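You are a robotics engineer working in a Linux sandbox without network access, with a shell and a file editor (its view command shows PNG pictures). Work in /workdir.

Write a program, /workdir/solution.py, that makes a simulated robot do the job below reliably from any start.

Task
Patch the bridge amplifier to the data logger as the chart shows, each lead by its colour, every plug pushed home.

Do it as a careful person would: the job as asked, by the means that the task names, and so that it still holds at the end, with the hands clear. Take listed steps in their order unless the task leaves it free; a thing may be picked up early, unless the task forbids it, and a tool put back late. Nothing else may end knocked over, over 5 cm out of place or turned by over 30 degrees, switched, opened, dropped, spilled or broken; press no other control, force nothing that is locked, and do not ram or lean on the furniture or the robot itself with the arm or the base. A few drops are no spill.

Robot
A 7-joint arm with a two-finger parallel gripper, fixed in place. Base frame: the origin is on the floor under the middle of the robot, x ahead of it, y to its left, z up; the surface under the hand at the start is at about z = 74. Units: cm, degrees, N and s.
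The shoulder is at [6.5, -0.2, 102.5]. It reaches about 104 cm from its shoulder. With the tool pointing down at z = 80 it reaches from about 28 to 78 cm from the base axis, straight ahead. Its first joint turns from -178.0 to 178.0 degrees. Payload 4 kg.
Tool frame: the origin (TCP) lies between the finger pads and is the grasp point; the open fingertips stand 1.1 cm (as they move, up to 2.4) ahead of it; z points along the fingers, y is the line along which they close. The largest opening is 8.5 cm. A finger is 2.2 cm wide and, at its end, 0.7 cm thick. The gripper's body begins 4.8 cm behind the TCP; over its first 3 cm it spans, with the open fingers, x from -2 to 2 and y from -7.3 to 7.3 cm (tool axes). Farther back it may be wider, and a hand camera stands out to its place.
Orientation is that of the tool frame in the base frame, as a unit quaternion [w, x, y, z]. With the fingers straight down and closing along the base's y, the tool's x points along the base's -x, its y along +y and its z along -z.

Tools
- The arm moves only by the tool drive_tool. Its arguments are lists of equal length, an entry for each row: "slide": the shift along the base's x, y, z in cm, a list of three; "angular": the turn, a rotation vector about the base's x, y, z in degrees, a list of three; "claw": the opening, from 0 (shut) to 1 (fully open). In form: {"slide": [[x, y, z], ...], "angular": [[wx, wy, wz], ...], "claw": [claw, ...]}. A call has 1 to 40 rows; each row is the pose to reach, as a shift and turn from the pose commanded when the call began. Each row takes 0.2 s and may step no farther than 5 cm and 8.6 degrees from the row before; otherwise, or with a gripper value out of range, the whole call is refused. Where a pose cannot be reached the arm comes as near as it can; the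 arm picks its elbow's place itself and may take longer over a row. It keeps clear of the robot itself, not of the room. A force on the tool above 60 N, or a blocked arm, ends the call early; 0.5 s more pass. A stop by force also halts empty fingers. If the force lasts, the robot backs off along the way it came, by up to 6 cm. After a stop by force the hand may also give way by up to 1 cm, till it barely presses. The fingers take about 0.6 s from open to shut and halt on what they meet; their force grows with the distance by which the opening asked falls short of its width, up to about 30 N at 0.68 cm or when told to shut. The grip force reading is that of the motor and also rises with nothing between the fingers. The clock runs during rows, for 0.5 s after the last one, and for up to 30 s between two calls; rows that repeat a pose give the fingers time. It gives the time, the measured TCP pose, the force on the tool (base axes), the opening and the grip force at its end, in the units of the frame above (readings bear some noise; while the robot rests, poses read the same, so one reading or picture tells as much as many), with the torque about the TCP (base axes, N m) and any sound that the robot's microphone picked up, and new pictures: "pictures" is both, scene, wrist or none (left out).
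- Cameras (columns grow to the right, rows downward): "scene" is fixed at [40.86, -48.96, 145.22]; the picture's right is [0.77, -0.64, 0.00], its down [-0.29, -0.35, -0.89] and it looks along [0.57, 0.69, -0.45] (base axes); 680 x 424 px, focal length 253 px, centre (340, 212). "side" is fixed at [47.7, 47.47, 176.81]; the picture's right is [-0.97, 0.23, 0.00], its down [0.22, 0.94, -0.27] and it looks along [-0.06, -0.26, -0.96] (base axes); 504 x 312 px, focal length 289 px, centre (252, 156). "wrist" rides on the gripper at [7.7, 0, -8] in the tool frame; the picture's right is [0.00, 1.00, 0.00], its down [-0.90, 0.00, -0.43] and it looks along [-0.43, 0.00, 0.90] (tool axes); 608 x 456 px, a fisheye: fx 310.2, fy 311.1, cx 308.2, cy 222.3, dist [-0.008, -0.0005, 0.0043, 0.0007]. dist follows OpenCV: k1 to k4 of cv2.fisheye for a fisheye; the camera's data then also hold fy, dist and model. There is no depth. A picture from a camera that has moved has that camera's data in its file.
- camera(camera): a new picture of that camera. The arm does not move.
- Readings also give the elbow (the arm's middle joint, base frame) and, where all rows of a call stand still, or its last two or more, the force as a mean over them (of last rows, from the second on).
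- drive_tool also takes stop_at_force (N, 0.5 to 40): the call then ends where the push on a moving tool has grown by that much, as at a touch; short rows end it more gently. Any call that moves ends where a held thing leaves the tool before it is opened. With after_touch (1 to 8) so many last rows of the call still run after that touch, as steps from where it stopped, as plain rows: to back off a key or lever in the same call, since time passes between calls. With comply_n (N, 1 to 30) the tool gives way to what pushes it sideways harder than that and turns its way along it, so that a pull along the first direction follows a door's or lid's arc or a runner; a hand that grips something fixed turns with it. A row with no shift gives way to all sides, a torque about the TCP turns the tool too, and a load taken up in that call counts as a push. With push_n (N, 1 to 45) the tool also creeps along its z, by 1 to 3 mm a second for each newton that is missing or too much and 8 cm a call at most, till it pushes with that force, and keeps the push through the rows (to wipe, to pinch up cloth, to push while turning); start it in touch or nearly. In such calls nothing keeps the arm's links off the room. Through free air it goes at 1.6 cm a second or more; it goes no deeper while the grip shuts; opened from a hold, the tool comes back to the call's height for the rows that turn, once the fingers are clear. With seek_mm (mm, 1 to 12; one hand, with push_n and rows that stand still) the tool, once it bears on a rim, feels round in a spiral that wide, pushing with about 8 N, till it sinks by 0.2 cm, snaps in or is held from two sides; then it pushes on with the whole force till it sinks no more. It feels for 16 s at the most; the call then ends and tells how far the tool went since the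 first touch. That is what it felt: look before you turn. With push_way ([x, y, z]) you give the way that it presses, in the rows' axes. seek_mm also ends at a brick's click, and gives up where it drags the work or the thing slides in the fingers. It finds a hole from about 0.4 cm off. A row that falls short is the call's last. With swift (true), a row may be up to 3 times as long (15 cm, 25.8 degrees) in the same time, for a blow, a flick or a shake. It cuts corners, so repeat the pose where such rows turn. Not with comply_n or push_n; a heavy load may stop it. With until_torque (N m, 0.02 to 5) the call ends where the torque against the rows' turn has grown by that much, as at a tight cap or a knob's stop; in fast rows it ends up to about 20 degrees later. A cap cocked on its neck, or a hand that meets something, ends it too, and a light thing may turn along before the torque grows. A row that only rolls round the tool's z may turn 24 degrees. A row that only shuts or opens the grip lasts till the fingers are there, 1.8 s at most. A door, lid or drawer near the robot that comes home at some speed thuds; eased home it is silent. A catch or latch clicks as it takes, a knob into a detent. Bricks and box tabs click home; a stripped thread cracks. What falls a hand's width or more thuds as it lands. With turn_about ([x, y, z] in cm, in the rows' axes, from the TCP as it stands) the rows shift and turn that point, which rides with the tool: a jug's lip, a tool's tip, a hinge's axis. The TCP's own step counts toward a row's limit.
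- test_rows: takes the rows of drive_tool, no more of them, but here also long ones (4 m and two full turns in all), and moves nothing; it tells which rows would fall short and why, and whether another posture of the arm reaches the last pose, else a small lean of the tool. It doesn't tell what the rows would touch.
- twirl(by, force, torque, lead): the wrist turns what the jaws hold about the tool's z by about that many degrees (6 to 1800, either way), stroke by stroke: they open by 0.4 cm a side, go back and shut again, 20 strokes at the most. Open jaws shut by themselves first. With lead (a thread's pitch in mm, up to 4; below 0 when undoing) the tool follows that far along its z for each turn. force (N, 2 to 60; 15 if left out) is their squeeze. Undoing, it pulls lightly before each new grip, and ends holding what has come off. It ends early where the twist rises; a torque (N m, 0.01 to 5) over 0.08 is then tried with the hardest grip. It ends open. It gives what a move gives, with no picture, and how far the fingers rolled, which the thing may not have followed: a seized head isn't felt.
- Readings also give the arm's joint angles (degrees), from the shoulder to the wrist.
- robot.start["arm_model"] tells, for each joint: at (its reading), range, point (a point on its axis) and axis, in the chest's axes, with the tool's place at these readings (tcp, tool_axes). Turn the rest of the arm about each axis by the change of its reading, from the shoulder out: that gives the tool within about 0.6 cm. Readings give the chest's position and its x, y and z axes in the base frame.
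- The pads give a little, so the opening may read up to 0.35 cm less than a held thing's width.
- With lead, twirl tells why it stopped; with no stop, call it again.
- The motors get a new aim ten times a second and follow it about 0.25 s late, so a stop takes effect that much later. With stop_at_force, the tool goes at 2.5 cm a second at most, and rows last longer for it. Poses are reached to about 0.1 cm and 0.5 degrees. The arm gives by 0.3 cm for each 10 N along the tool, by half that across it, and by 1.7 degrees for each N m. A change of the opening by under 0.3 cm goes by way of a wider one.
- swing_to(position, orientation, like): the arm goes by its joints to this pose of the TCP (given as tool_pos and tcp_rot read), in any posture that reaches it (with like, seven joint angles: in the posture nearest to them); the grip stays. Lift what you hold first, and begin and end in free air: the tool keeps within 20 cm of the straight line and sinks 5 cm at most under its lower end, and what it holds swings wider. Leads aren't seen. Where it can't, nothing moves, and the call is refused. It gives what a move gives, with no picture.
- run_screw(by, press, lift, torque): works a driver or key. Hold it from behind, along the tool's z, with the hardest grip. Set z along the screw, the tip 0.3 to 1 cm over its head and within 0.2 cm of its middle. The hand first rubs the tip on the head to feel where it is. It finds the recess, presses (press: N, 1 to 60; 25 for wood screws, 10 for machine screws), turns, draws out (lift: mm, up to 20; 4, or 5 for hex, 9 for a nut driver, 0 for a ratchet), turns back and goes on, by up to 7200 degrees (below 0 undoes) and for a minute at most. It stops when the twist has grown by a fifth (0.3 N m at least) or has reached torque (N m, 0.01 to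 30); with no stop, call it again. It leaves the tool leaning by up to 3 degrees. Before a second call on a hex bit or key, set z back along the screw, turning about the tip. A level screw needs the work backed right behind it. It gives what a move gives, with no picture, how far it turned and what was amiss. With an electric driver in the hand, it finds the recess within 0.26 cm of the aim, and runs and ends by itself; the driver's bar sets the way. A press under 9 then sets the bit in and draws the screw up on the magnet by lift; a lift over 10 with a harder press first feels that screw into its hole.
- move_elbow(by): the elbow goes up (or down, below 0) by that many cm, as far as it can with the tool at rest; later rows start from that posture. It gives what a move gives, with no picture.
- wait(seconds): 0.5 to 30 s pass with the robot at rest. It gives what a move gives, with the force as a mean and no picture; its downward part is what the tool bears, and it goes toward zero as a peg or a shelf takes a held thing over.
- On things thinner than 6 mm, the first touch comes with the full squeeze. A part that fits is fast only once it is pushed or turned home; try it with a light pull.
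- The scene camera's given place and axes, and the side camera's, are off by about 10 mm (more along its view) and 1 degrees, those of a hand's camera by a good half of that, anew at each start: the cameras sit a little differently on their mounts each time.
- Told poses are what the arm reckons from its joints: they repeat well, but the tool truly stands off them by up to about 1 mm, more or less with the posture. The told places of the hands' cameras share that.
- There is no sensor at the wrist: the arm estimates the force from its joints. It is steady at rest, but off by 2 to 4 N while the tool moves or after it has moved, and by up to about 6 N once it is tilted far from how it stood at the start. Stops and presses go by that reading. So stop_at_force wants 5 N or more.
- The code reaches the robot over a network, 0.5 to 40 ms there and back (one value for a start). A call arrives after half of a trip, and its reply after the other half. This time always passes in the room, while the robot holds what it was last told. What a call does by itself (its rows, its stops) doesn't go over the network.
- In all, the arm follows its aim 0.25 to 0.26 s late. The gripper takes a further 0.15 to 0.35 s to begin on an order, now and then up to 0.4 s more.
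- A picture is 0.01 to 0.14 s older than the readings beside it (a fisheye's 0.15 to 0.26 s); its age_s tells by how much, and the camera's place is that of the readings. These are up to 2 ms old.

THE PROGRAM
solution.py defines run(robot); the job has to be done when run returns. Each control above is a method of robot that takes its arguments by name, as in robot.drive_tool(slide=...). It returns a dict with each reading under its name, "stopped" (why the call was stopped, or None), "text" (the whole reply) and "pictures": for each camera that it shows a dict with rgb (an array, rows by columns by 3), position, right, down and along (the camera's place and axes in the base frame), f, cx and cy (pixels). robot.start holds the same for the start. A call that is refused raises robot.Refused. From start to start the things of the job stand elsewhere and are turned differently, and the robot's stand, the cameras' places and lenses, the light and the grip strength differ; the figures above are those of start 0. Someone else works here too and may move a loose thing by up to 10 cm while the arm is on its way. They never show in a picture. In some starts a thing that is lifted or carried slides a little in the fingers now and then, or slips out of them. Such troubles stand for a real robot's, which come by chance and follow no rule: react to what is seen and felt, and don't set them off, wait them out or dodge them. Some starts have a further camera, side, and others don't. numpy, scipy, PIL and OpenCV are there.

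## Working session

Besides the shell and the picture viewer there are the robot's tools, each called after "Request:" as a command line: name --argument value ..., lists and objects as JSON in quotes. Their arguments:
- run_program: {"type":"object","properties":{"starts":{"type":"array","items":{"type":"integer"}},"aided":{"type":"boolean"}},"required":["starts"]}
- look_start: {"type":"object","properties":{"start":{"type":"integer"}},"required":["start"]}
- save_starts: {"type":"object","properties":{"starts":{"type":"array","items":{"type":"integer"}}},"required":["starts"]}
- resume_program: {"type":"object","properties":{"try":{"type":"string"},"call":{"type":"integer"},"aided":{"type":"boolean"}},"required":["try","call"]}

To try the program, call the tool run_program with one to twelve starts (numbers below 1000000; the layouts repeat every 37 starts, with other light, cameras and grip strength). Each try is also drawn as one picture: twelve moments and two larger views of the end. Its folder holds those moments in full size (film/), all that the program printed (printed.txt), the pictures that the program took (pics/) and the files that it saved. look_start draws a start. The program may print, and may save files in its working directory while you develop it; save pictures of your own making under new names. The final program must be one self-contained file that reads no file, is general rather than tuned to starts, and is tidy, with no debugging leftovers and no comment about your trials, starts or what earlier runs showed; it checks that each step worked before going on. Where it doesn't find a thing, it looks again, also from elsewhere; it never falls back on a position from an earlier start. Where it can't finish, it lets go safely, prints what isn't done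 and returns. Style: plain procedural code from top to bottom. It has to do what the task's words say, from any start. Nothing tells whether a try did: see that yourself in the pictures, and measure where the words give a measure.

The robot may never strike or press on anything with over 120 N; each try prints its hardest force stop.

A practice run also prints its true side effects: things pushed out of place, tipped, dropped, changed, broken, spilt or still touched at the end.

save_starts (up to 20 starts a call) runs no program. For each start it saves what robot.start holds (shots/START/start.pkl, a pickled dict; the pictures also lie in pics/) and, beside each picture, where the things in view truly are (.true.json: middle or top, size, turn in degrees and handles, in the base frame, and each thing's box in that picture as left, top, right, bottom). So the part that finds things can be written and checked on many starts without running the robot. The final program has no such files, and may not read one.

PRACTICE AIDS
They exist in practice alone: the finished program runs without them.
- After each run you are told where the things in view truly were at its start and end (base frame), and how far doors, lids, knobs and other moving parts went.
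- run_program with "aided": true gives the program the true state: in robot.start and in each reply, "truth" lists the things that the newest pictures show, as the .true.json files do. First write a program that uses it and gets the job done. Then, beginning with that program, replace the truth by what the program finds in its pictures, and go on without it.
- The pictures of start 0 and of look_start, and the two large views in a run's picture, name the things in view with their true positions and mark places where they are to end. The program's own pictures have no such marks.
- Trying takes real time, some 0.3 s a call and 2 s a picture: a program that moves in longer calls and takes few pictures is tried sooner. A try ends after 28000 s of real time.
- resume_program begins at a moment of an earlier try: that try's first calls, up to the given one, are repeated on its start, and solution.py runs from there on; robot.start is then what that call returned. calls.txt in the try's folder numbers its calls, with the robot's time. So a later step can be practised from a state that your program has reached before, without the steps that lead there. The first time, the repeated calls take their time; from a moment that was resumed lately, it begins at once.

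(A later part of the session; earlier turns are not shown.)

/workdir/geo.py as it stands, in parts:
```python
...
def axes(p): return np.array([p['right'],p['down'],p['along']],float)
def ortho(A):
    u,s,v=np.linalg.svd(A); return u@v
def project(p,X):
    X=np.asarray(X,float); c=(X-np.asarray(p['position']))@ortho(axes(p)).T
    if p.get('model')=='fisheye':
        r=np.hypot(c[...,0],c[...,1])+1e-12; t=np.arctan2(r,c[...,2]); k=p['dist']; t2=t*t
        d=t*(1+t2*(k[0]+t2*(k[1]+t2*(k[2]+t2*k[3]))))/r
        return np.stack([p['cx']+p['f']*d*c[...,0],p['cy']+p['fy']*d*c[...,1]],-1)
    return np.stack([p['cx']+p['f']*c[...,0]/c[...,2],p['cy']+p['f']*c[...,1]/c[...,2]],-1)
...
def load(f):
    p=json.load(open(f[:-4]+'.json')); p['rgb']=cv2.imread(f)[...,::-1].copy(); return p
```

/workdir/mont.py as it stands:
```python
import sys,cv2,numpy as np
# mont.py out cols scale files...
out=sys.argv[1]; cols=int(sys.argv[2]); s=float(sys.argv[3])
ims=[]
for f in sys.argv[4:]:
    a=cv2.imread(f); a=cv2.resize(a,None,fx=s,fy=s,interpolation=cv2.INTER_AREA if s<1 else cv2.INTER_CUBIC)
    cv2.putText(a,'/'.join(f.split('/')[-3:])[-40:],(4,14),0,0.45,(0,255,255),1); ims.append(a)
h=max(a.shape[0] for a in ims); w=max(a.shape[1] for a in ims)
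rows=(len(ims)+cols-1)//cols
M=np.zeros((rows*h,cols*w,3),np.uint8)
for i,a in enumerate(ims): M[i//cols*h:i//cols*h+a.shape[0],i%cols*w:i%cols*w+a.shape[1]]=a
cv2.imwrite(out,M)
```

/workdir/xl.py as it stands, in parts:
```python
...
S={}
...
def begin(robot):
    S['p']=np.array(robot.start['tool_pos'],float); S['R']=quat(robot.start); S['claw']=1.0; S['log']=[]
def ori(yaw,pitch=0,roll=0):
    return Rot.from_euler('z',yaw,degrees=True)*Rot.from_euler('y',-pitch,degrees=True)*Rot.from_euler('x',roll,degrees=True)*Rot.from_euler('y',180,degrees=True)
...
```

View /workdir/v/a.png

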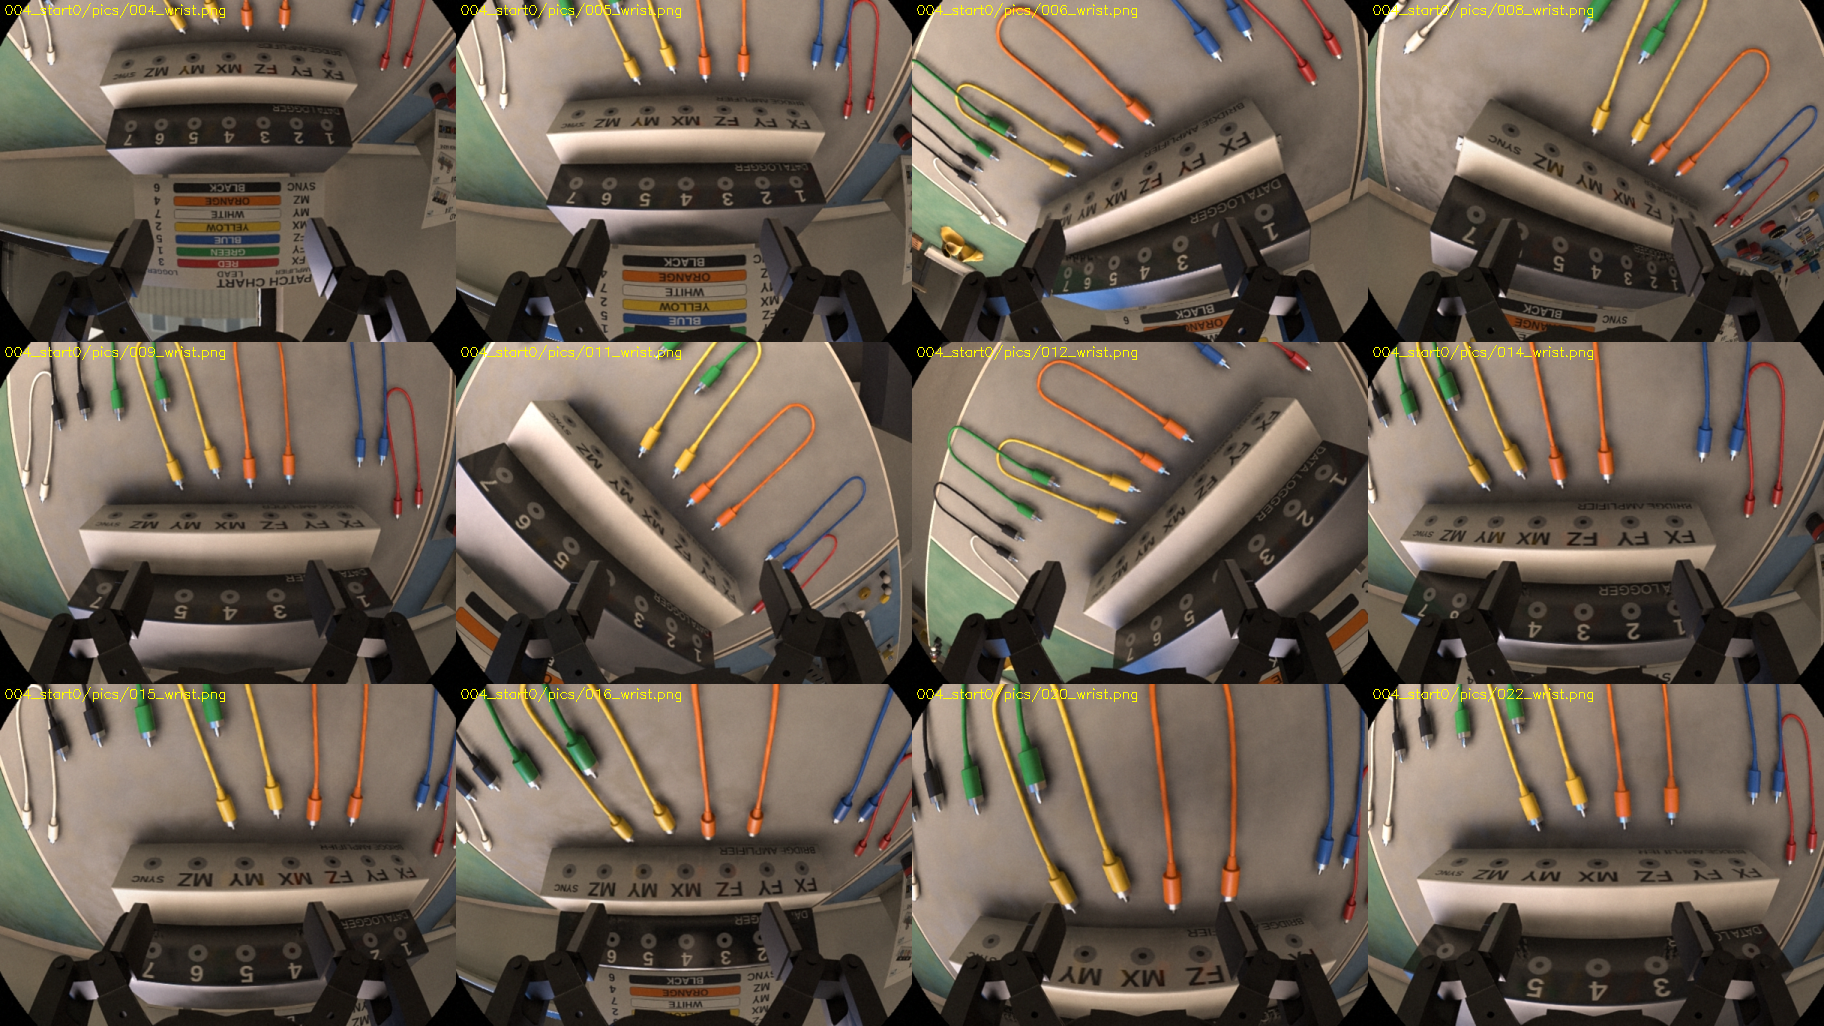

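```bash
cd /workdir; cat >> geo.py <<'E'
def corr(p,x):
    q=dict(p); A=ortho(axes(p)); q['position']=np.array(p['position'])+x[:3]@A
    B=Rot.from_rotvec(x[3:6]).as_matrix()@A; q['right'],q['down'],q['along']=B; return q
E
cat > t1.py <<'E'
from geo import *
x,X,n,l=pickle.load(open('ba1.pkl','rb')); c=X[3].copy(); c[2]=74.7
out=[]
for f in ['020','022']:
    p=corr(load(f'runs/004_start0/pics/{f}_wrist.png'),x)
    a,b=np.meshgrid(np.arange(10,-15,-.016),np.arange(-1,-18,-.016)) if f=='020' else np.meshgrid(np.arange(10,-15,-.016),np.arange(-1,-9,-.016))
    uv=project(p,c+a[...,None]*l+b[...,None]*n).astype('f4')
    im=cv2.remap(p['rgb'],uv[...,0],uv[...,1],cv2.INTER_CUBIC)
    for k in range(0,25):
        for j in range(0,18): cv2.circle(im,(int(k*62.5),int(j*62.5)),1,(255,255,255),-1)
    out.append(im)
cv2.imwrite('v/a.png',np.vstack(out)[...,::-1])
for t in json.load(open('shots/0/pics/000_wrist.true.json'))['things']:
    if 'plug' in t['name']: d=np.array(t['centre'])-c; print(t['name'],round(d@n,2),round(d@l,2),t['yaw']-135)
E
python3 t1.py
```

```text
red plug -1.68 29.16 21.0
red plug 0.02 24.92 19.0
green plug -13.89 -7.4 11.0
green plug -13.4 -12.99 5.0
blue plug -8.32 19.68 4.0
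blue plug -7.83 16.07 7.0
yellow plug -5.84 -1.88 16.0
yellow plug -4.49 -6.34 17.0
white plug -2.85 -27.9 -32.0
white plug -5.32 -31.8 -32.0
```

View /workdir/v/a.png

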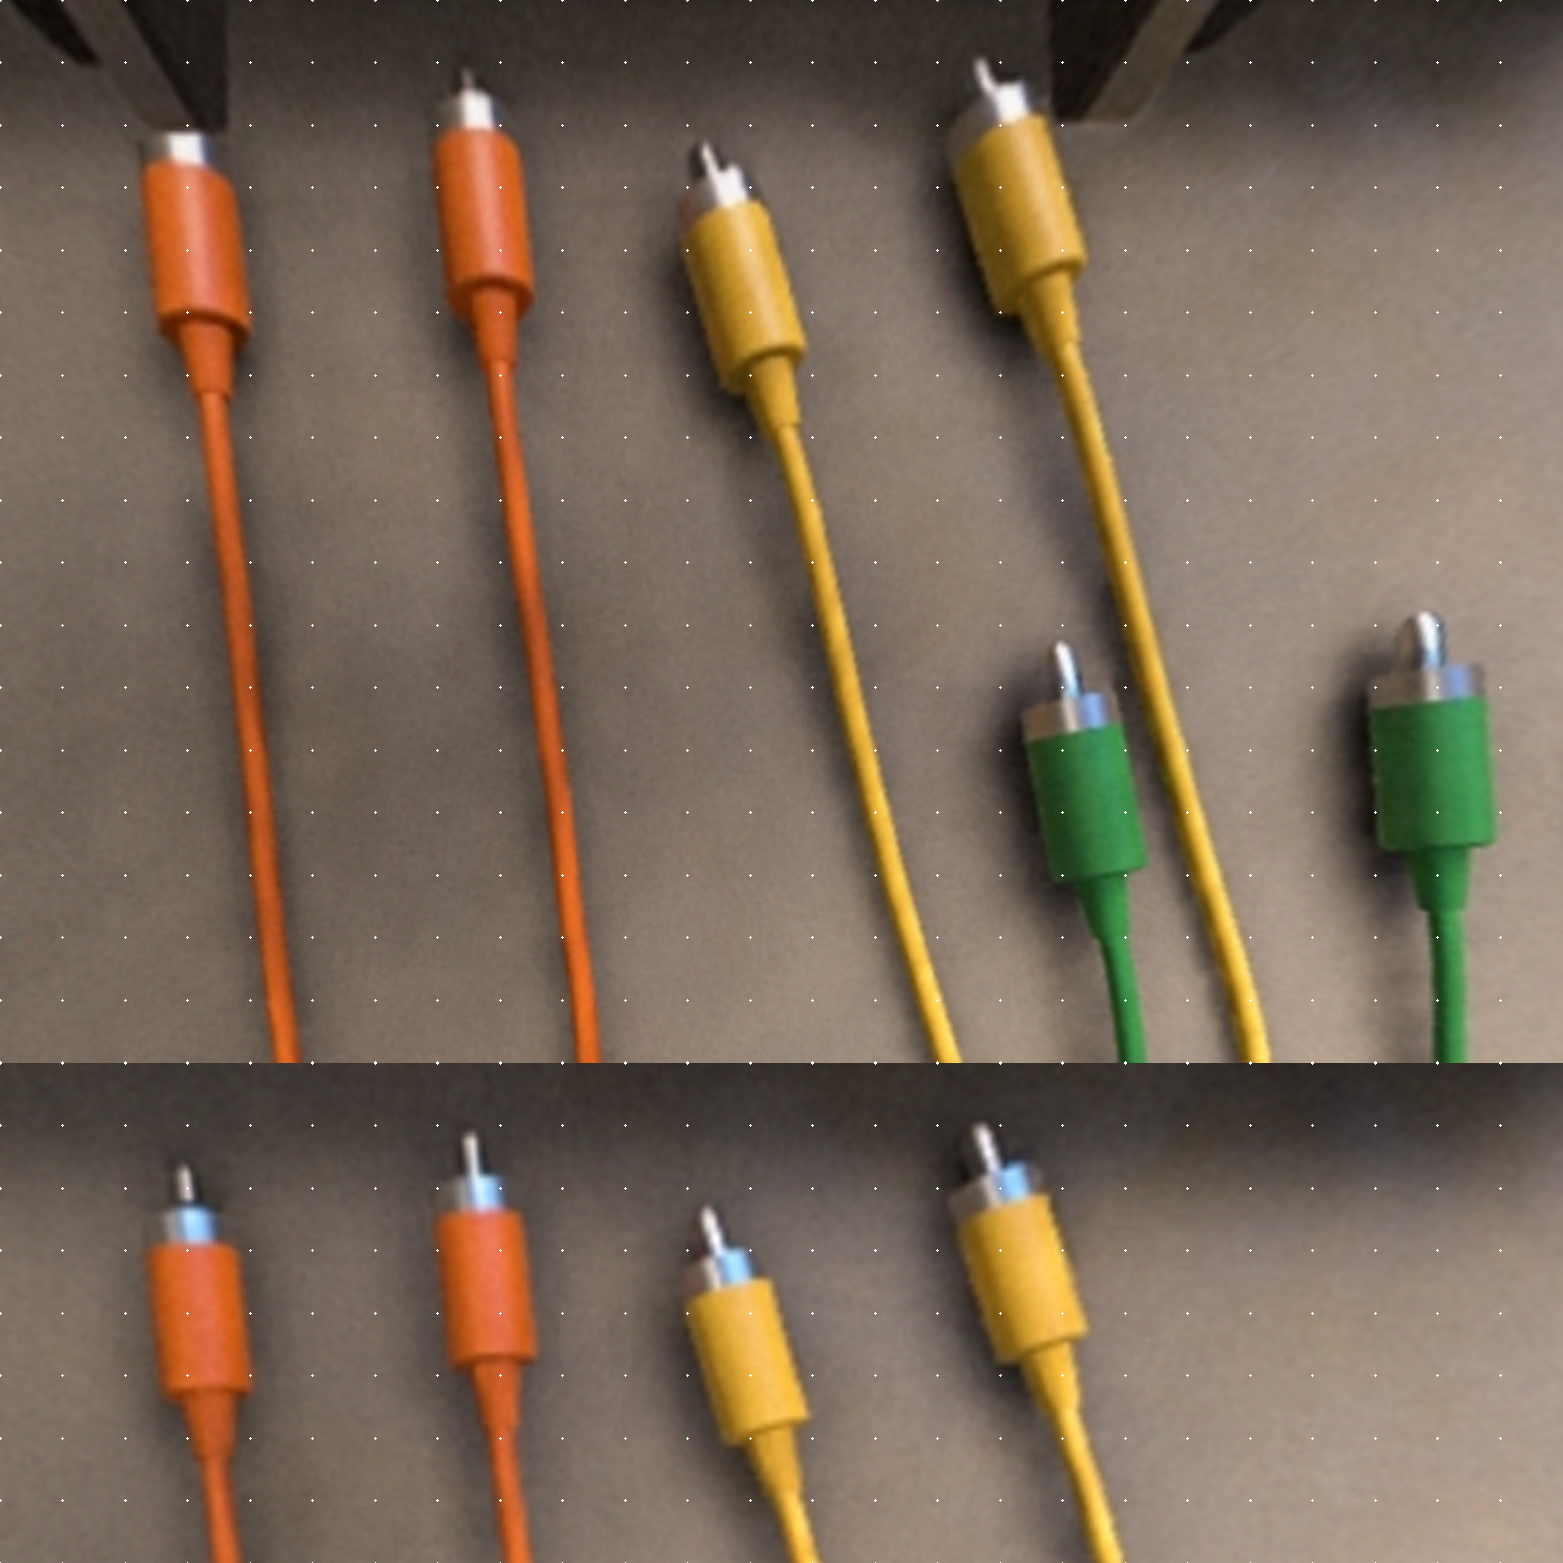

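```bash
cd /workdir; cat >> xl.py <<'E'
C0=np.array([46.397,36.558,0]); PSI=44.97; N=np.array([np.cos(np.radians(PSI)),np.sin(np.radians(PSI)),0]); L=np.array([-N[1],N[0],0]); Z=np.array([0,0,1.])
def W(a,b,z): return C0+a*N+b*L+z*Z
def short(r):
    p=np.array(r['tool_pos'])-C0; F=np.array(r.get('mean force',r['wrist_force']))
    extra=[s for s in r['text'].split('\n') if s.split(':')[0] not in ('time_s','tool_pos','tcp_rot','wrist_force','wrist_torque','grip_width','finger_force','joint angles','elbow','chest position','chest axes','mean force',"joints allow a turn about the tool's z of")]
    return 't %.1f pos %.2f %.2f %.2f F %.1f %.1f %.1f w %.2f gf %.1f %s'%(r['time_s'],p@N,p@L,p[2],F@N,F@L,F[2],r['grip_width'],r['finger_force'],extra)
def mv(robot,p=None,R=None,claw=None,step=4.0,hold=0,**kw):
    p=S['p'] if p is None else np.array(p,float); R=S['R'] if R is None else R; claw=S['claw'] if claw is None else claw
    d=p-S['p']; w=(R*S['R'].inv()).as_rotvec(degrees=True)
    n=max(1,int(np.ceil(max(np.linalg.norm(d)/step,np.linalg.norm(w)/8))))
    f=[(i+1)/n for i in range(n)]+[1]*hold
    t=time.time()
    r=robot.drive_tool(slide=[list(d*k) for k in f],angular=[list(w*k) for k in f],claw=[claw]*len(f),**kw)
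    S['p']=p;S['R']=R;S['claw']=claw
    if r['stopped'] or 'push_n' in kw: S['p']=np.array(r['tool_pos'])
    S['log'].append(r)
    print(len(S['log']),'real %.1f'%(time.time()-t),short(r),flush=True)
    return r
def flip(robot):
    r=mv(robot,W(-16,0,110),ori(PSI,20))
    q=r['joint angles']; like=list(q); like[4]=q[4]-180; like[5]=-q[5]; like[6]=q[6]-180
    S['log'].append(robot.swing_to(position=r['tool_pos'],orientation=r['tcp_rot'],like=like))
E
cat xl.py > solution.py; cat >> solution.py <<'E'
def run(robot):
    begin(robot); flip(robot)
    u=np.array([np.cos(np.radians(4)),np.sin(np.radians(4))]); g=np.array([-4.55,2.2])-0.3*u
    mv(robot,W(*g,80),ori(PSI+4),claw=0.33,hold=3,pictures='wrist')
    mv(robot,W(*g,76.55),hold=2,pictures='wrist')
    mv(robot,claw=0,hold=2,pictures='wrist')
    mv(robot,W(*g,79.3),hold=2,pictures='wrist')
    mv(robot,W(-4.5,-9.18,79.25),ori(PSI),step=2,hold=3,pictures='both')
    mv(robot,W(-3.3,-9.18,79.25),hold=2,pictures='wrist')
    for k in range(9):
        r=mv(robot,W(-3.1+.2*k,-9.18,79.25),hold=2,pictures='wrist' if k%2 else 'none')
        if abs(np.array(r['wrist_force'])@N)>22: break
    for j in range(8):
        r=mv(robot,W(-3.1+.2*k-.2*(j+1),-9.18,79.25),hold=2)
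    mv(robot,hold=1,pictures='wrist')
    pickle.dump(S['log'],open('log.pkl','wb'))
E
```

```text
(no output)
```

Request:
run_program --starts '[0]' --aided true

```text
start 0: the program ran to its end; ended at 50 s after 26 calls; force stops 0; side effects: patch orange lead b is still touched; picture: runs/005_start0/film.png
truly, at the start (base frame, cm): red lead middle [22.5, 46.1, 74.3]; red plug middle [24.6, 56.0, 74.7], turned 156.0 degrees; red plug middle [28.8, 54.2, 74.7], turned 154.0 degrees; green lead middle [37.8, 12.0, 74.5]; green plug middle [41.8, 21.5, 74.7], turned 146.0 degrees; green plug middle [46.1, 17.9, 74.7], turned 140.0 degrees; blue lead middle [21.7, 35.9, 74.3]; blue plug middle [26.6, 44.6, 74.7], turned 139.0 degrees; blue plug middle [29.5, 42.4, 74.7], turned 142.0 degrees; yellow lead middle [40.9, 21.3, 74.3]; yellow plug middle [43.6, 31.1, 74.7], turned 151.0 degrees; yellow plug middle [47.7, 28.9, 74.7], turned 152.0 degrees; white lead middle [55.7, 8.6, 74.3]; white plug middle [64.1, 14.8, 74.7], turned 103.0 degrees; white plug middle [65.1, 10.3, 74.7], turned 103.0 degrees; orange lead middle [33.5, 28.5, 74.3]
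truly, at the end (base frame, cm): red lead middle [22.5, 46.1, 74.3]; red plug middle [24.6, 56.0, 74.7], turned 156.0 degrees; red plug middle [28.8, 54.2, 74.7], turned 154.0 degrees; green lead middle [38.4, 11.9, 74.4]; green plug middle [42.2, 21.5, 74.7], turned 140.0 degrees; green plug middle [47.2, 17.7, 74.7], turned 138.0 degrees; blue lead middle [21.7, 35.9, 74.3]; blue plug middle [26.6, 44.6, 74.7], turned 139.0 degrees; blue plug middle [29.5, 42.4, 74.7], turned 142.0 degrees; yellow lead middle [40.9, 21.3, 74.3]; yellow plug middle [43.6, 31.1, 74.7], turned 152.0 degrees; yellow plug middle [47.7, 28.9, 74.7], turned 152.0 degrees; white lead middle [55.7, 8.6, 74.3]; white plug middle [64.1, 14.8, 74.7], turned 103.0 degrees; white plug middle [65.1, 10.3, 74.7], turned 103.0 degrees; orange lead middle [40.2, 25.6, 75.2]
1 real 2.1 t 4.4 pos -16.06 -0.04 110.05 F -0.8 -0.3 -0.3 w 8.53 gf 0.1 []
3 real 3.6 t 22.4 pos -4.92 2.15 80.03 F -0.4 -2.8 -2.3 w 2.79 gf 0.1 []
4 real 1.9 t 23.5 pos -4.96 2.10 76.54 F 0.6 -1.7 -1.1 w 2.79 gf 0.0 []
5 real 2.8 t 25.3 pos -4.97 2.10 76.54 F 0.8 -0.8 -0.6 w 1.39 gf 29.3 []
6 real 3.0 t 26.4 pos -4.89 2.13 79.34 F 0.5 -0.3 -2.2 w 1.39 gf 29.9 []
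7 real 5.4 t 28.8 pos -4.57 -9.20 79.32 F 0.2 0.2 -2.2 w 1.39 gf 30.1 []
8 real 3.6 t 29.9 pos -3.41 -9.20 79.29 F -0.6 -2.7 -1.1 w 1.39 gf 29.6 []
9 real 1.9 t 31.0 pos -3.18 -9.20 79.31 F -1.3 -2.2 -0.3 w 1.39 gf 29.6 []
10 real 3.6 t 32.2 pos -2.99 -9.21 79.29 F -0.2 -1.9 -0.5 w 1.39 gf 29.9 []
11 real 2.3 t 33.3 pos -2.81 -9.24 79.25 F -0.8 -2.5 -3.0 w 1.39 gf 30.2 []
12 real 3.7 t 34.4 pos -2.68 -9.24 79.25 F -2.1 -3.5 -3.6 w 1.39 gf 29.9 []
13 real 2.7 t 35.6 pos -2.49 -9.26 79.25 F -5.5 -2.8 -1.9 w 1.39 gf 29.7 []
14 real 4.0 t 36.7 pos -2.40 -9.27 79.28 F -9.0 -2.1 -2.9 w 1.39 gf 29.8 []
15 real 1.6 t 37.8 pos -2.32 -9.27 79.27 F -11.4 -2.7 -1.1 w 1.39 gf 30.4 []
16 real 3.2 t 39.0 pos -2.05 -9.26 79.25 F -10.5 -2.5 -0.8 w 1.39 gf 29.6 []
17 real 1.3 t 40.1 pos -1.82 -9.26 79.24 F -9.0 -2.8 -1.3 w 1.39 gf 29.8 ['heard: snap']
18 real 1.3 t 41.2 pos -1.83 -9.25 79.23 F -5.3 -2.3 -2.8 w 1.39 gf 29.8 []
19 real 1.3 t 42.4 pos -1.84 -9.24 79.22 F 0.5 -3.0 -5.1 w 1.39 gf 30.1 []
20 real 0.9 t 43.5 pos -1.84 -9.25 79.22 F 4.1 -2.8 -6.4 w 1.39 gf 30.3 []
21 real 1.6 t 44.6 pos -1.96 -9.26 79.24 F 7.4 -2.0 -7.1 w 1.39 gf 30.2 []
22 real 1.3 t 45.8 pos -2.16 -9.25 79.24 F 7.8 -3.6 -6.8 w 1.39 gf 30.0 []
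23 real 2.0 t 46.9 pos -2.77 -9.27 79.26 F 1.2 -2.2 -4.4 w 1.39 gf 29.9 ['heard: pop']
24 real 1.3 t 48.0 pos -2.95 -9.17 79.29 F 1.2 -2.0 -2.0 w 1.39 gf 29.9 []
25 real 1.1 t 49.1 pos -3.16 -9.19 79.36 F 0.5 -2.3 -1.7 w 1.39 gf 30.4 []
26 real 2.0 t 50.0 pos -3.17 -9.19 79.35 F 0.5 -2.4 -2.1 w 1.39 gf 29.6 []
```

```bash
cd /workdir; R=runs/005_start0/pics; ls $R | grep png | tr '\n' ' '; python3 mont.py v/a.png 3 1 $(ls $R/*_wrist.png | sed -n '2,7p;9p;11p;12p')
```

```text
000_scene.png 000_side.png 000_wrist.png 004_wrist.png 005_wrist.png 006_wrist.png 008_wrist.png 009_scene.png 009_wrist.png 010_wrist.png 012_wrist.png 014_wrist.png 017_wrist.png 019_wrist.png 031_wrist.png 
```

View /workdir/v/a.png

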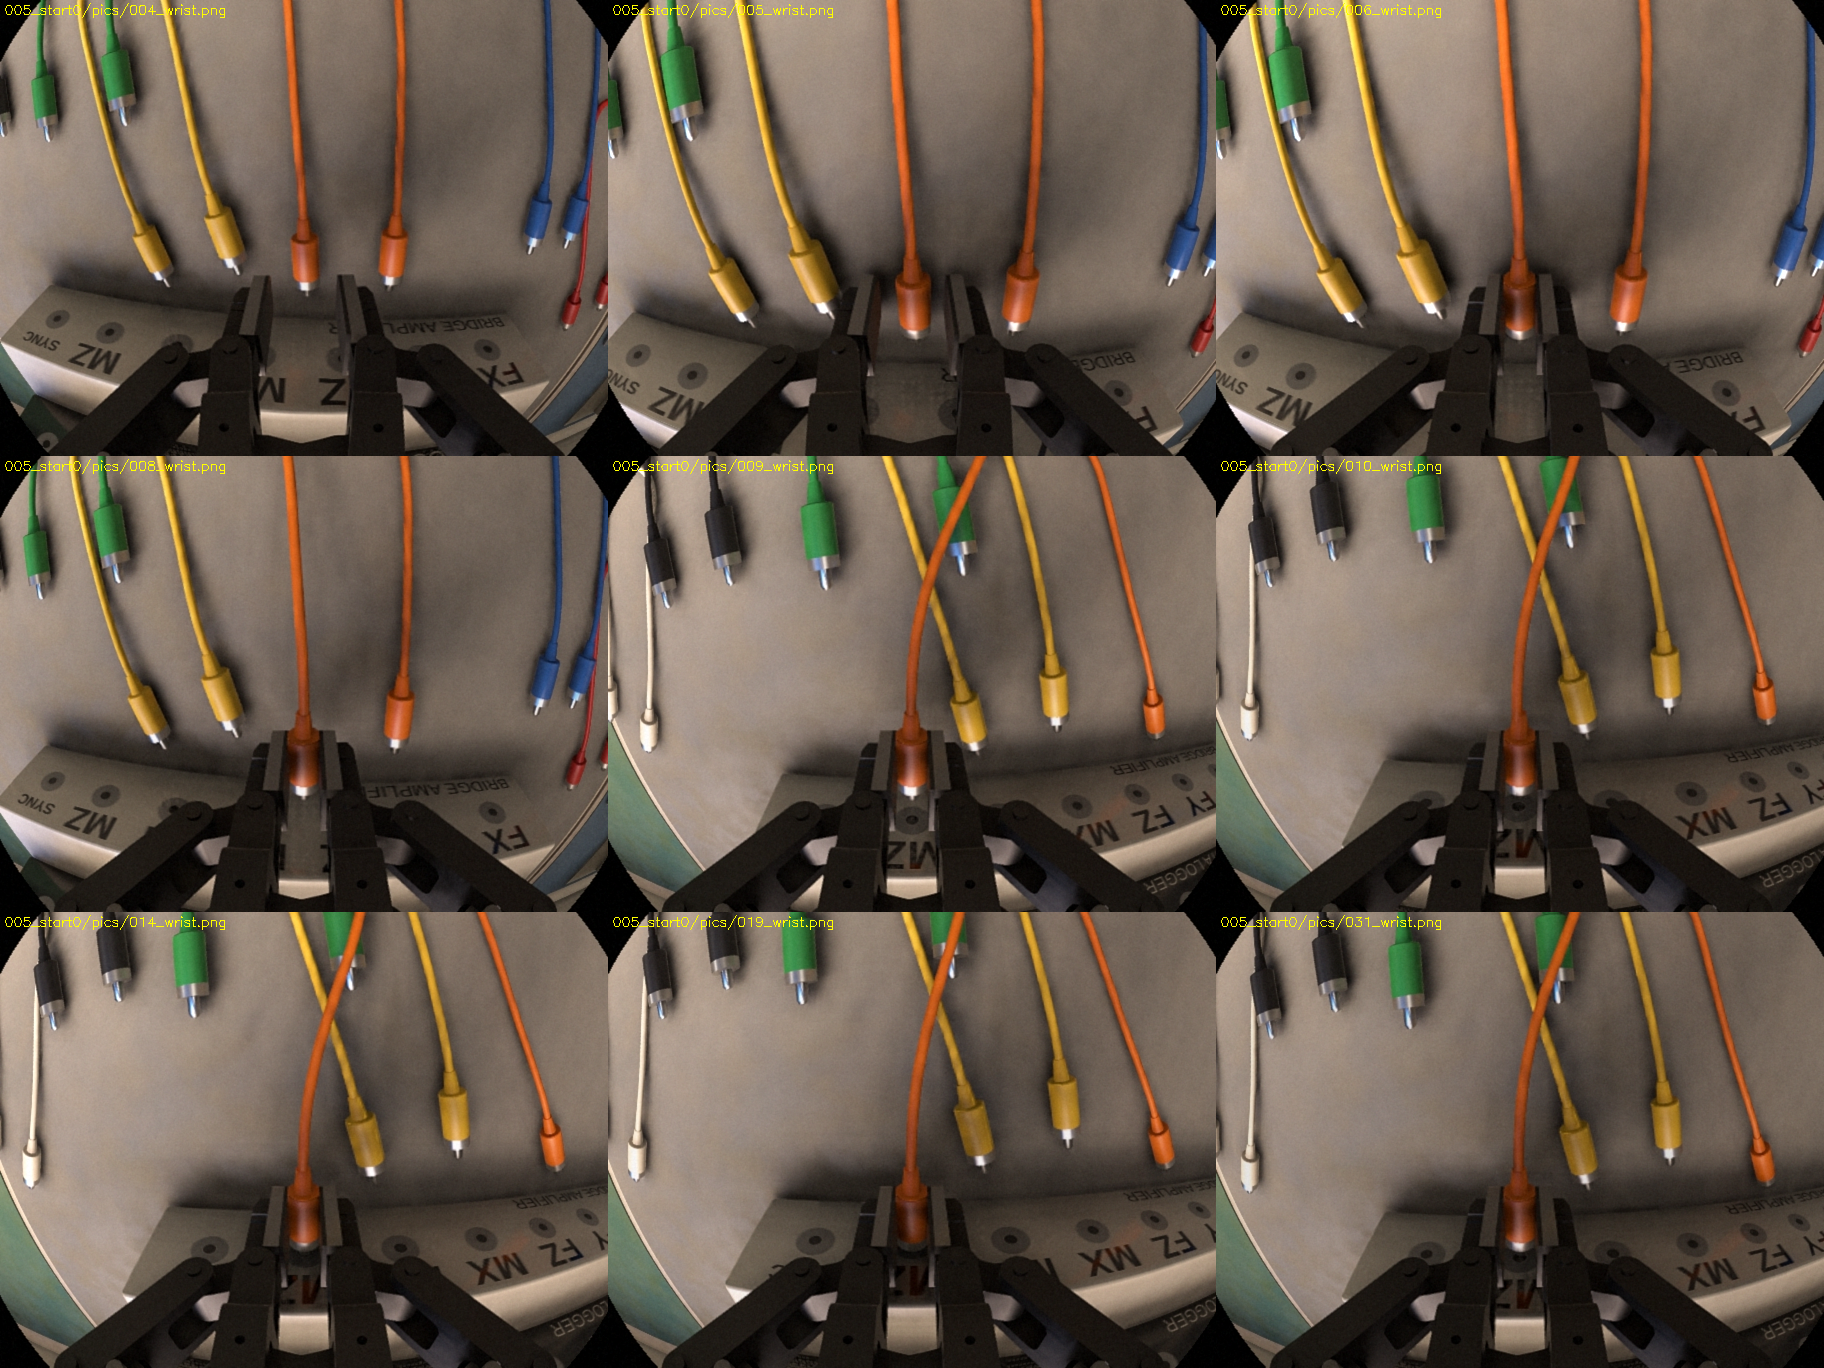

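```bash
cd /workdir; cat xl.py > solution.py; cat >> solution.py <<'E'
def run(robot):
    begin(robot); S['p']=W(-4.5,-9.18,79.25); S['R']=ori(PSI); S['claw']=0
    for dl,dz,pit in [(0,0,0),(.1,0,0),(.2,0,0),(.3,0,0),(-.15,0,0),(-.3,0,0),(0,.1,0),(0,.2,0),(0,.3,0),(0,-.1,0),(0,-.2,0),(0,-.3,0),(0,-.4,0),(0,0,5),(0,0,-5),(0,0,10),(0,0,-10)]:
        print('==',dl,dz,pit)
        R=ori(PSI,pit); off=ori(PSI).apply([-2.95,0,1.85])-R.apply([-2.95,0,1.85])
        mv(robot,W(-3.6,-9.18+dl,79.25+dz)+off,R,hold=1)
        mv(robot,W(-1.0,-9.18+dl,79.25+dz)+off,step=.3,hold=2,stop_at_force=17)
        mv(robot,W(-3.9,-9.18+dl,79.25+dz)+off,step=.5,hold=1,pictures='wrist' if (dz in (.3,-.4) or pit in (10,-10)) else 'none')
E
```

```text
(no output)
```

Request:
resume_program --try "005_start0" --call 7 --aided true

```text
start 0: the program ran to its end; ended at 113 s after 51 calls; force stops 0; side effects: patch orange lead b is still touched; picture: runs/006_start0/film.png
truly, at the start (base frame, cm): red lead middle [22.5, 46.1, 74.3]; red plug middle [24.6, 56.0, 74.7], turned 156.0 degrees; red plug middle [28.8, 54.2, 74.7], turned 154.0 degrees; green lead middle [37.8, 12.0, 74.5]; green plug middle [41.8, 21.5, 74.7], turned 146.0 degrees; green plug middle [46.1, 17.9, 74.7], turned 140.0 degrees; blue lead middle [21.7, 35.9, 74.3]; blue plug middle [26.6, 44.6, 74.7], turned 139.0 degrees; blue plug middle [29.5, 42.4, 74.7], turned 142.0 degrees; yellow lead middle [40.9, 21.3, 74.3]; yellow plug middle [43.6, 31.1, 74.7], turned 151.0 degrees; yellow plug middle [47.7, 28.9, 74.7], turned 152.0 degrees; white lead middle [55.7, 8.6, 74.3]; white plug middle [64.1, 14.8, 74.7], turned 103.0 degrees; white plug middle [65.1, 10.3, 74.7], turned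 103.0 degrees; orange lead middle [33.5, 28.5, 74.3]
truly, at the end (base frame, cm): red lead middle [22.5, 46.1, 74.3]; red plug middle [24.6, 56.0, 74.7], turned 156.0 degrees; red plug middle [28.8, 54.2, 74.7], turned 154.0 degrees; green lead middle [37.8, 11.3, 74.4]; green plug middle [41.9, 20.1, 74.7], turned 138.0 degrees; green plug middle [46.0, 18.0, 74.7], turned 140.0 degrees; blue lead middle [21.7, 35.9, 74.3]; blue plug middle [26.6, 44.6, 74.7], turned 139.0 degrees; blue plug middle [29.5, 42.4, 74.7], turned 142.0 degrees; yellow lead middle [40.9, 21.3, 74.3]; yellow plug middle [43.6, 31.1, 74.7], turned 151.0 degrees; yellow plug middle [47.7, 28.9, 74.7], turned 153.0 degrees; white lead middle [55.7, 8.6, 74.3]; white plug middle [64.1, 14.8, 74.7], turned 103.0 degrees; white plug middle [65.1, 10.3, 74.7], turned 103.0 degrees; orange lead middle [40.1, 25.2, 75.7]
 pose now lies on the row's line, as far along as the tool got"]
33 real 3.6 t 85.1 pos -3.79 -9.17 79.04 F 1.2 -0.8 -2.3 w 1.36 gf 29.8 []
== 0 -0.3 0
34 real 1.6 t 86.0 pos -3.52 -9.15 78.92 F -0.6 -1.9 -1.4 w 1.36 gf 29.5 []
35 real 4.3 t 88.1 pos -2.64 -9.20 78.91 F -1.5 -2.5 -2.2 w 1.36 gf 30.1 ["stopped in row 8: the force on the tool changed by as much as was asked; the commanded pose now lies on the row's line, as far along as the tool got"]
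36 real 2.8 t 89.4 pos -3.80 -9.13 79.01 F -0.1 -1.5 -1.6 w 1.36 gf 29.6 []
== 0 -0.4 0
37 real 2.3 t 90.3 pos -3.48 -9.07 78.86 F -1.0 -1.6 -1.1 w 1.36 gf 30.1 []
38 real 4.2 t 92.4 pos -2.63 -9.13 78.90 F -2.8 -3.1 -2.2 w 1.36 gf 29.5 ["stopped in row 8: the force on the tool changed by as much as was asked; the commanded pose now lies on the row's line, as far along as the tool got"]
39 real 4.4 t 93.7 pos -3.78 -9.11 78.88 F 0.1 -2.0 -1.3 w 1.36 gf 29.9 []
== 0 0 5
40 real 2.3 t 94.7 pos -3.68 -9.15 78.96 F 0.8 -2.8 -1.4 w 1.36 gf 29.7 []
41 real 7.7 t 97.2 pos -1.85 -9.23 79.15 F -1.1 -1.6 0.3 w 1.39 gf 29.6 ['heard: snap', "stopped in row 10: the force on the tool changed by as much as was asked; the commanded pose now lies on the row's line, as far along as the tool got"]
42 real 5.3 t 98.9 pos -3.97 -9.23 78.95 F 1.0 -0.3 -3.0 w 1.39 gf 29.7 ['heard: pop']
== 0 0 -5
43 real 2.9 t 100.0 pos -3.39 -9.17 79.45 F -1.1 -0.6 -1.1 w 1.36 gf 29.6 []
44 real 5.3 t 102.4 pos -1.90 -9.24 79.55 F -2.9 -1.5 2.0 w 1.36 gf 30.0 ["stopped in row 9: the force on the tool changed by as much as was asked; the commanded pose now lies on the row's line, as far along as the tool got"]
45 real 3.0 t 103.9 pos -3.70 -9.21 79.42 F 1.1 -0.4 -2.3 w 1.36 gf 29.9 []
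== 0 0 10
46 real 3.2 t 105.1 pos -3.89 -9.15 78.66 F -0.7 -1.8 -2.0 w 1.36 gf 29.7 []
47 real 8.2 t 107.2 pos -2.80 -9.23 78.78 F -1.9 -3.2 1.2 w 1.36 gf 29.8 ["stopped in row 8: the force on the tool changed by as much as was asked; the commanded pose now lies on the row's line, as far along as the tool got"]
48 real 7.1 t 108.5 pos -4.09 -9.13 78.53 F -1.0 -0.1 -1.1 w 1.36 gf 29.9 []
== 0 0 -10
49 real 3.3 t 109.9 pos -3.24 -9.07 79.56 F 0.0 -0.7 -1.0 w 1.36 gf 29.5 []
50 real 4.4 t 112.0 pos -2.14 -9.24 79.57 F -1.5 -2.8 -0.3 w 1.36 gf 29.8 ["stopped in row 8: the force on the tool changed by as much as was asked; the commanded pose now lies on the row's line, as far along as the tool got"]
51 real 5.0 t 113.3 pos -3.45 -9.03 79.78 F 0.6 -0.1 -1.6 w 1.36 gf 29.9 []
```

```bash
cd /workdir; sed -e 's/"stopped in row \([0-9]*\).*"/stop\1/' runs/006_start0/printed.txt | head -44; python3 - <<'E'
import cv2,glob,numpy as np
fs=['runs/005_start0/pics/009_wrist.png']+sorted(glob.glob('runs/006_start0/pics/*wrist.png'))
print(fs)
cv2.imwrite('v/a.png',np.hstack([cv2.resize(cv2.imread(f)[220:380,270:340],None,fx=4,fy=4,interpolation=cv2.INTER_CUBIC) for f in fs[:1]+fs[-4:]]))
E
```

```text
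== 0 0 0
1 real 1.5 t 29.7 pos -3.68 -9.17 79.33 F -0.8 -3.0 -1.2 w 1.39 gf 30.2 []
2 real 4.5 t 32.4 pos -1.82 -9.23 79.26 F -17.1 -1.7 3.7 w 1.39 gf 30.2 ['heard: snap', stop11]
3 real 3.3 t 34.1 pos -3.91 -9.24 79.28 F 0.6 -1.9 0.0 w 1.39 gf 30.0 ['heard: pop']
== 0.1 0 0
4 real 2.8 t 35.0 pos -3.63 -9.13 79.26 F -0.8 -1.7 -0.8 w 1.39 gf 29.5 []
5 real 5.3 t 37.7 pos -1.83 -9.25 79.27 F -1.6 -1.6 -1.3 w 1.39 gf 29.6 ['heard: snap', stop10]
6 real 3.5 t 39.4 pos -3.82 -9.12 79.27 F 0.6 -1.1 -1.6 w 1.39 gf 30.0 ['heard: pop']
== 0.2 0 0
7 real 2.5 t 40.3 pos -3.53 -8.96 79.23 F -0.4 -1.0 -2.5 w 1.39 gf 29.4 []
8 real 4.9 t 42.9 pos -1.79 -9.24 79.28 F -2.4 -2.7 -0.4 w 1.39 gf 29.6 ['heard: snap', stop10]
9 real 3.3 t 44.6 pos -3.88 -8.97 79.24 F 1.3 -0.7 -1.1 w 1.39 gf 30.3 ['heard: pop']
== 0.3 0 0
10 real 2.3 t 45.5 pos -3.55 -8.85 79.22 F -0.5 -3.3 -1.2 w 1.39 gf 29.6 []
11 real 4.3 t 47.6 pos -2.61 -9.15 79.28 F 2.1 -6.1 -0.7 w 1.39 gf 29.9 [stop8]
12 real 2.3 t 48.9 pos -3.87 -8.59 79.20 F 1.2 -1.9 -1.6 w 1.39 gf 29.9 []
== -0.15 0 0
13 real 1.4 t 49.9 pos -3.61 -9.01 79.22 F -0.4 -2.3 -2.1 w 1.39 gf 29.6 []
14 real 5.8 t 52.5 pos -1.75 -9.22 79.29 F -17.0 -2.2 4.4 w 1.39 gf 29.8 ['heard: snap', stop11]
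15 real 3.5 t 54.2 pos -3.83 -9.34 79.26 F 0.1 -1.6 -1.4 w 1.39 gf 29.7 ['heard: pop']
== -0.3 0 0
16 real 1.6 t 55.2 pos -3.55 -9.47 79.25 F 0.1 -0.2 -0.4 w 1.39 gf 30.5 []
17 real 6.1 t 57.8 pos -1.71 -9.26 79.28 F -1.4 -1.6 -0.5 w 1.39 gf 29.8 ['heard: snap', stop10]
18 real 3.6 t 59.5 pos -3.89 -9.49 79.27 F 0.3 -0.6 -2.8 w 1.39 gf 29.8 ['heard: pop']
== 0 0.1 0
19 real 1.8 t 60.4 pos -3.56 -9.16 79.36 F -1.6 -2.6 -1.9 w 1.39 gf 29.6 []
20 real 5.7 t 63.2 pos -1.69 -9.26 79.31 F -16.1 -2.6 2.0 w 1.39 gf 29.7 ['heard: snap']
21 real 3.0 t 65.1 pos -3.85 -9.18 79.33 F 2.3 -1.8 -2.5 w 1.39 gf 30.2 ['heard: pop']
== 0 0.2 0
22 real 1.3 t 66.0 pos -3.59 -9.19 79.36 F 0.3 -1.6 -1.1 w 1.39 gf 29.2 []
23 real 6.2 t 68.7 pos -1.69 -9.22 79.33 F -14.9 -0.1 -0.4 w 1.39 gf 29.9 ['heard: snap']
24 real 3.5 t 70.7 pos -3.86 -9.20 79.41 F 0.1 -2.4 -0.9 w 1.39 gf 29.8 ['heard: pop']
== 0 0.3 0
25 real 1.8 t 71.8 pos -3.60 -9.24 79.53 F 0.0 -3.8 -1.8 w 1.39 gf 29.7 []
26 real 6.3 t 74.5 pos -1.70 -9.24 79.39 F -15.4 -2.1 0.9 w 1.39 gf 30.0 ['heard: snap']
27 real 5.5 t 76.4 pos -3.89 -9.22 79.52 F -0.6 -0.8 -2.0 w 1.39 gf 29.8 ['heard: pop']
== 0 -0.1 0
28 real 1.6 t 77.4 pos -3.55 -9.20 79.10 F -0.5 -0.1 -1.7 w 1.36 gf 30.1 []
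29 real 4.9 t 79.5 pos -2.62 -9.22 79.11 F -3.2 -2.5 -1.1 w 1.36 gf 29.8 [stop8]
30 real 2.6 t 80.8 pos -3.77 -9.10 79.12 F -0.1 -0.4 -2.1 w 1.36 gf 30.1 []
== 0 -0.2 0
31 real 1.5 t 81.7 pos -3.47 -9.19 79.03 F 0.8 -1.9 -0.9 w 1.36 gf 30.3 []
32 real 4.1 t 83.8 pos -2.62 -9.16 79.05 F -2.4 -0.1 -0.6 w 1.36 gf 29.2 [stop7]
33 real 3.6 t 85.1 pos -3.79 -9.17 79.04 F 1.2 -0.8 -2.3 w 1.36 gf 29.8 []
['runs/005_start0/pics/009_wrist.png', 'runs/006_start0/pics/010_wrist.png', 'runs/006_start0/pics/045_wrist.png', 'runs/006_start0/pics/060_wrist.png', 'runs/006_start0/pics/072_wrist.png', 'runs/006_start0/pics/075_wrist.png']
```

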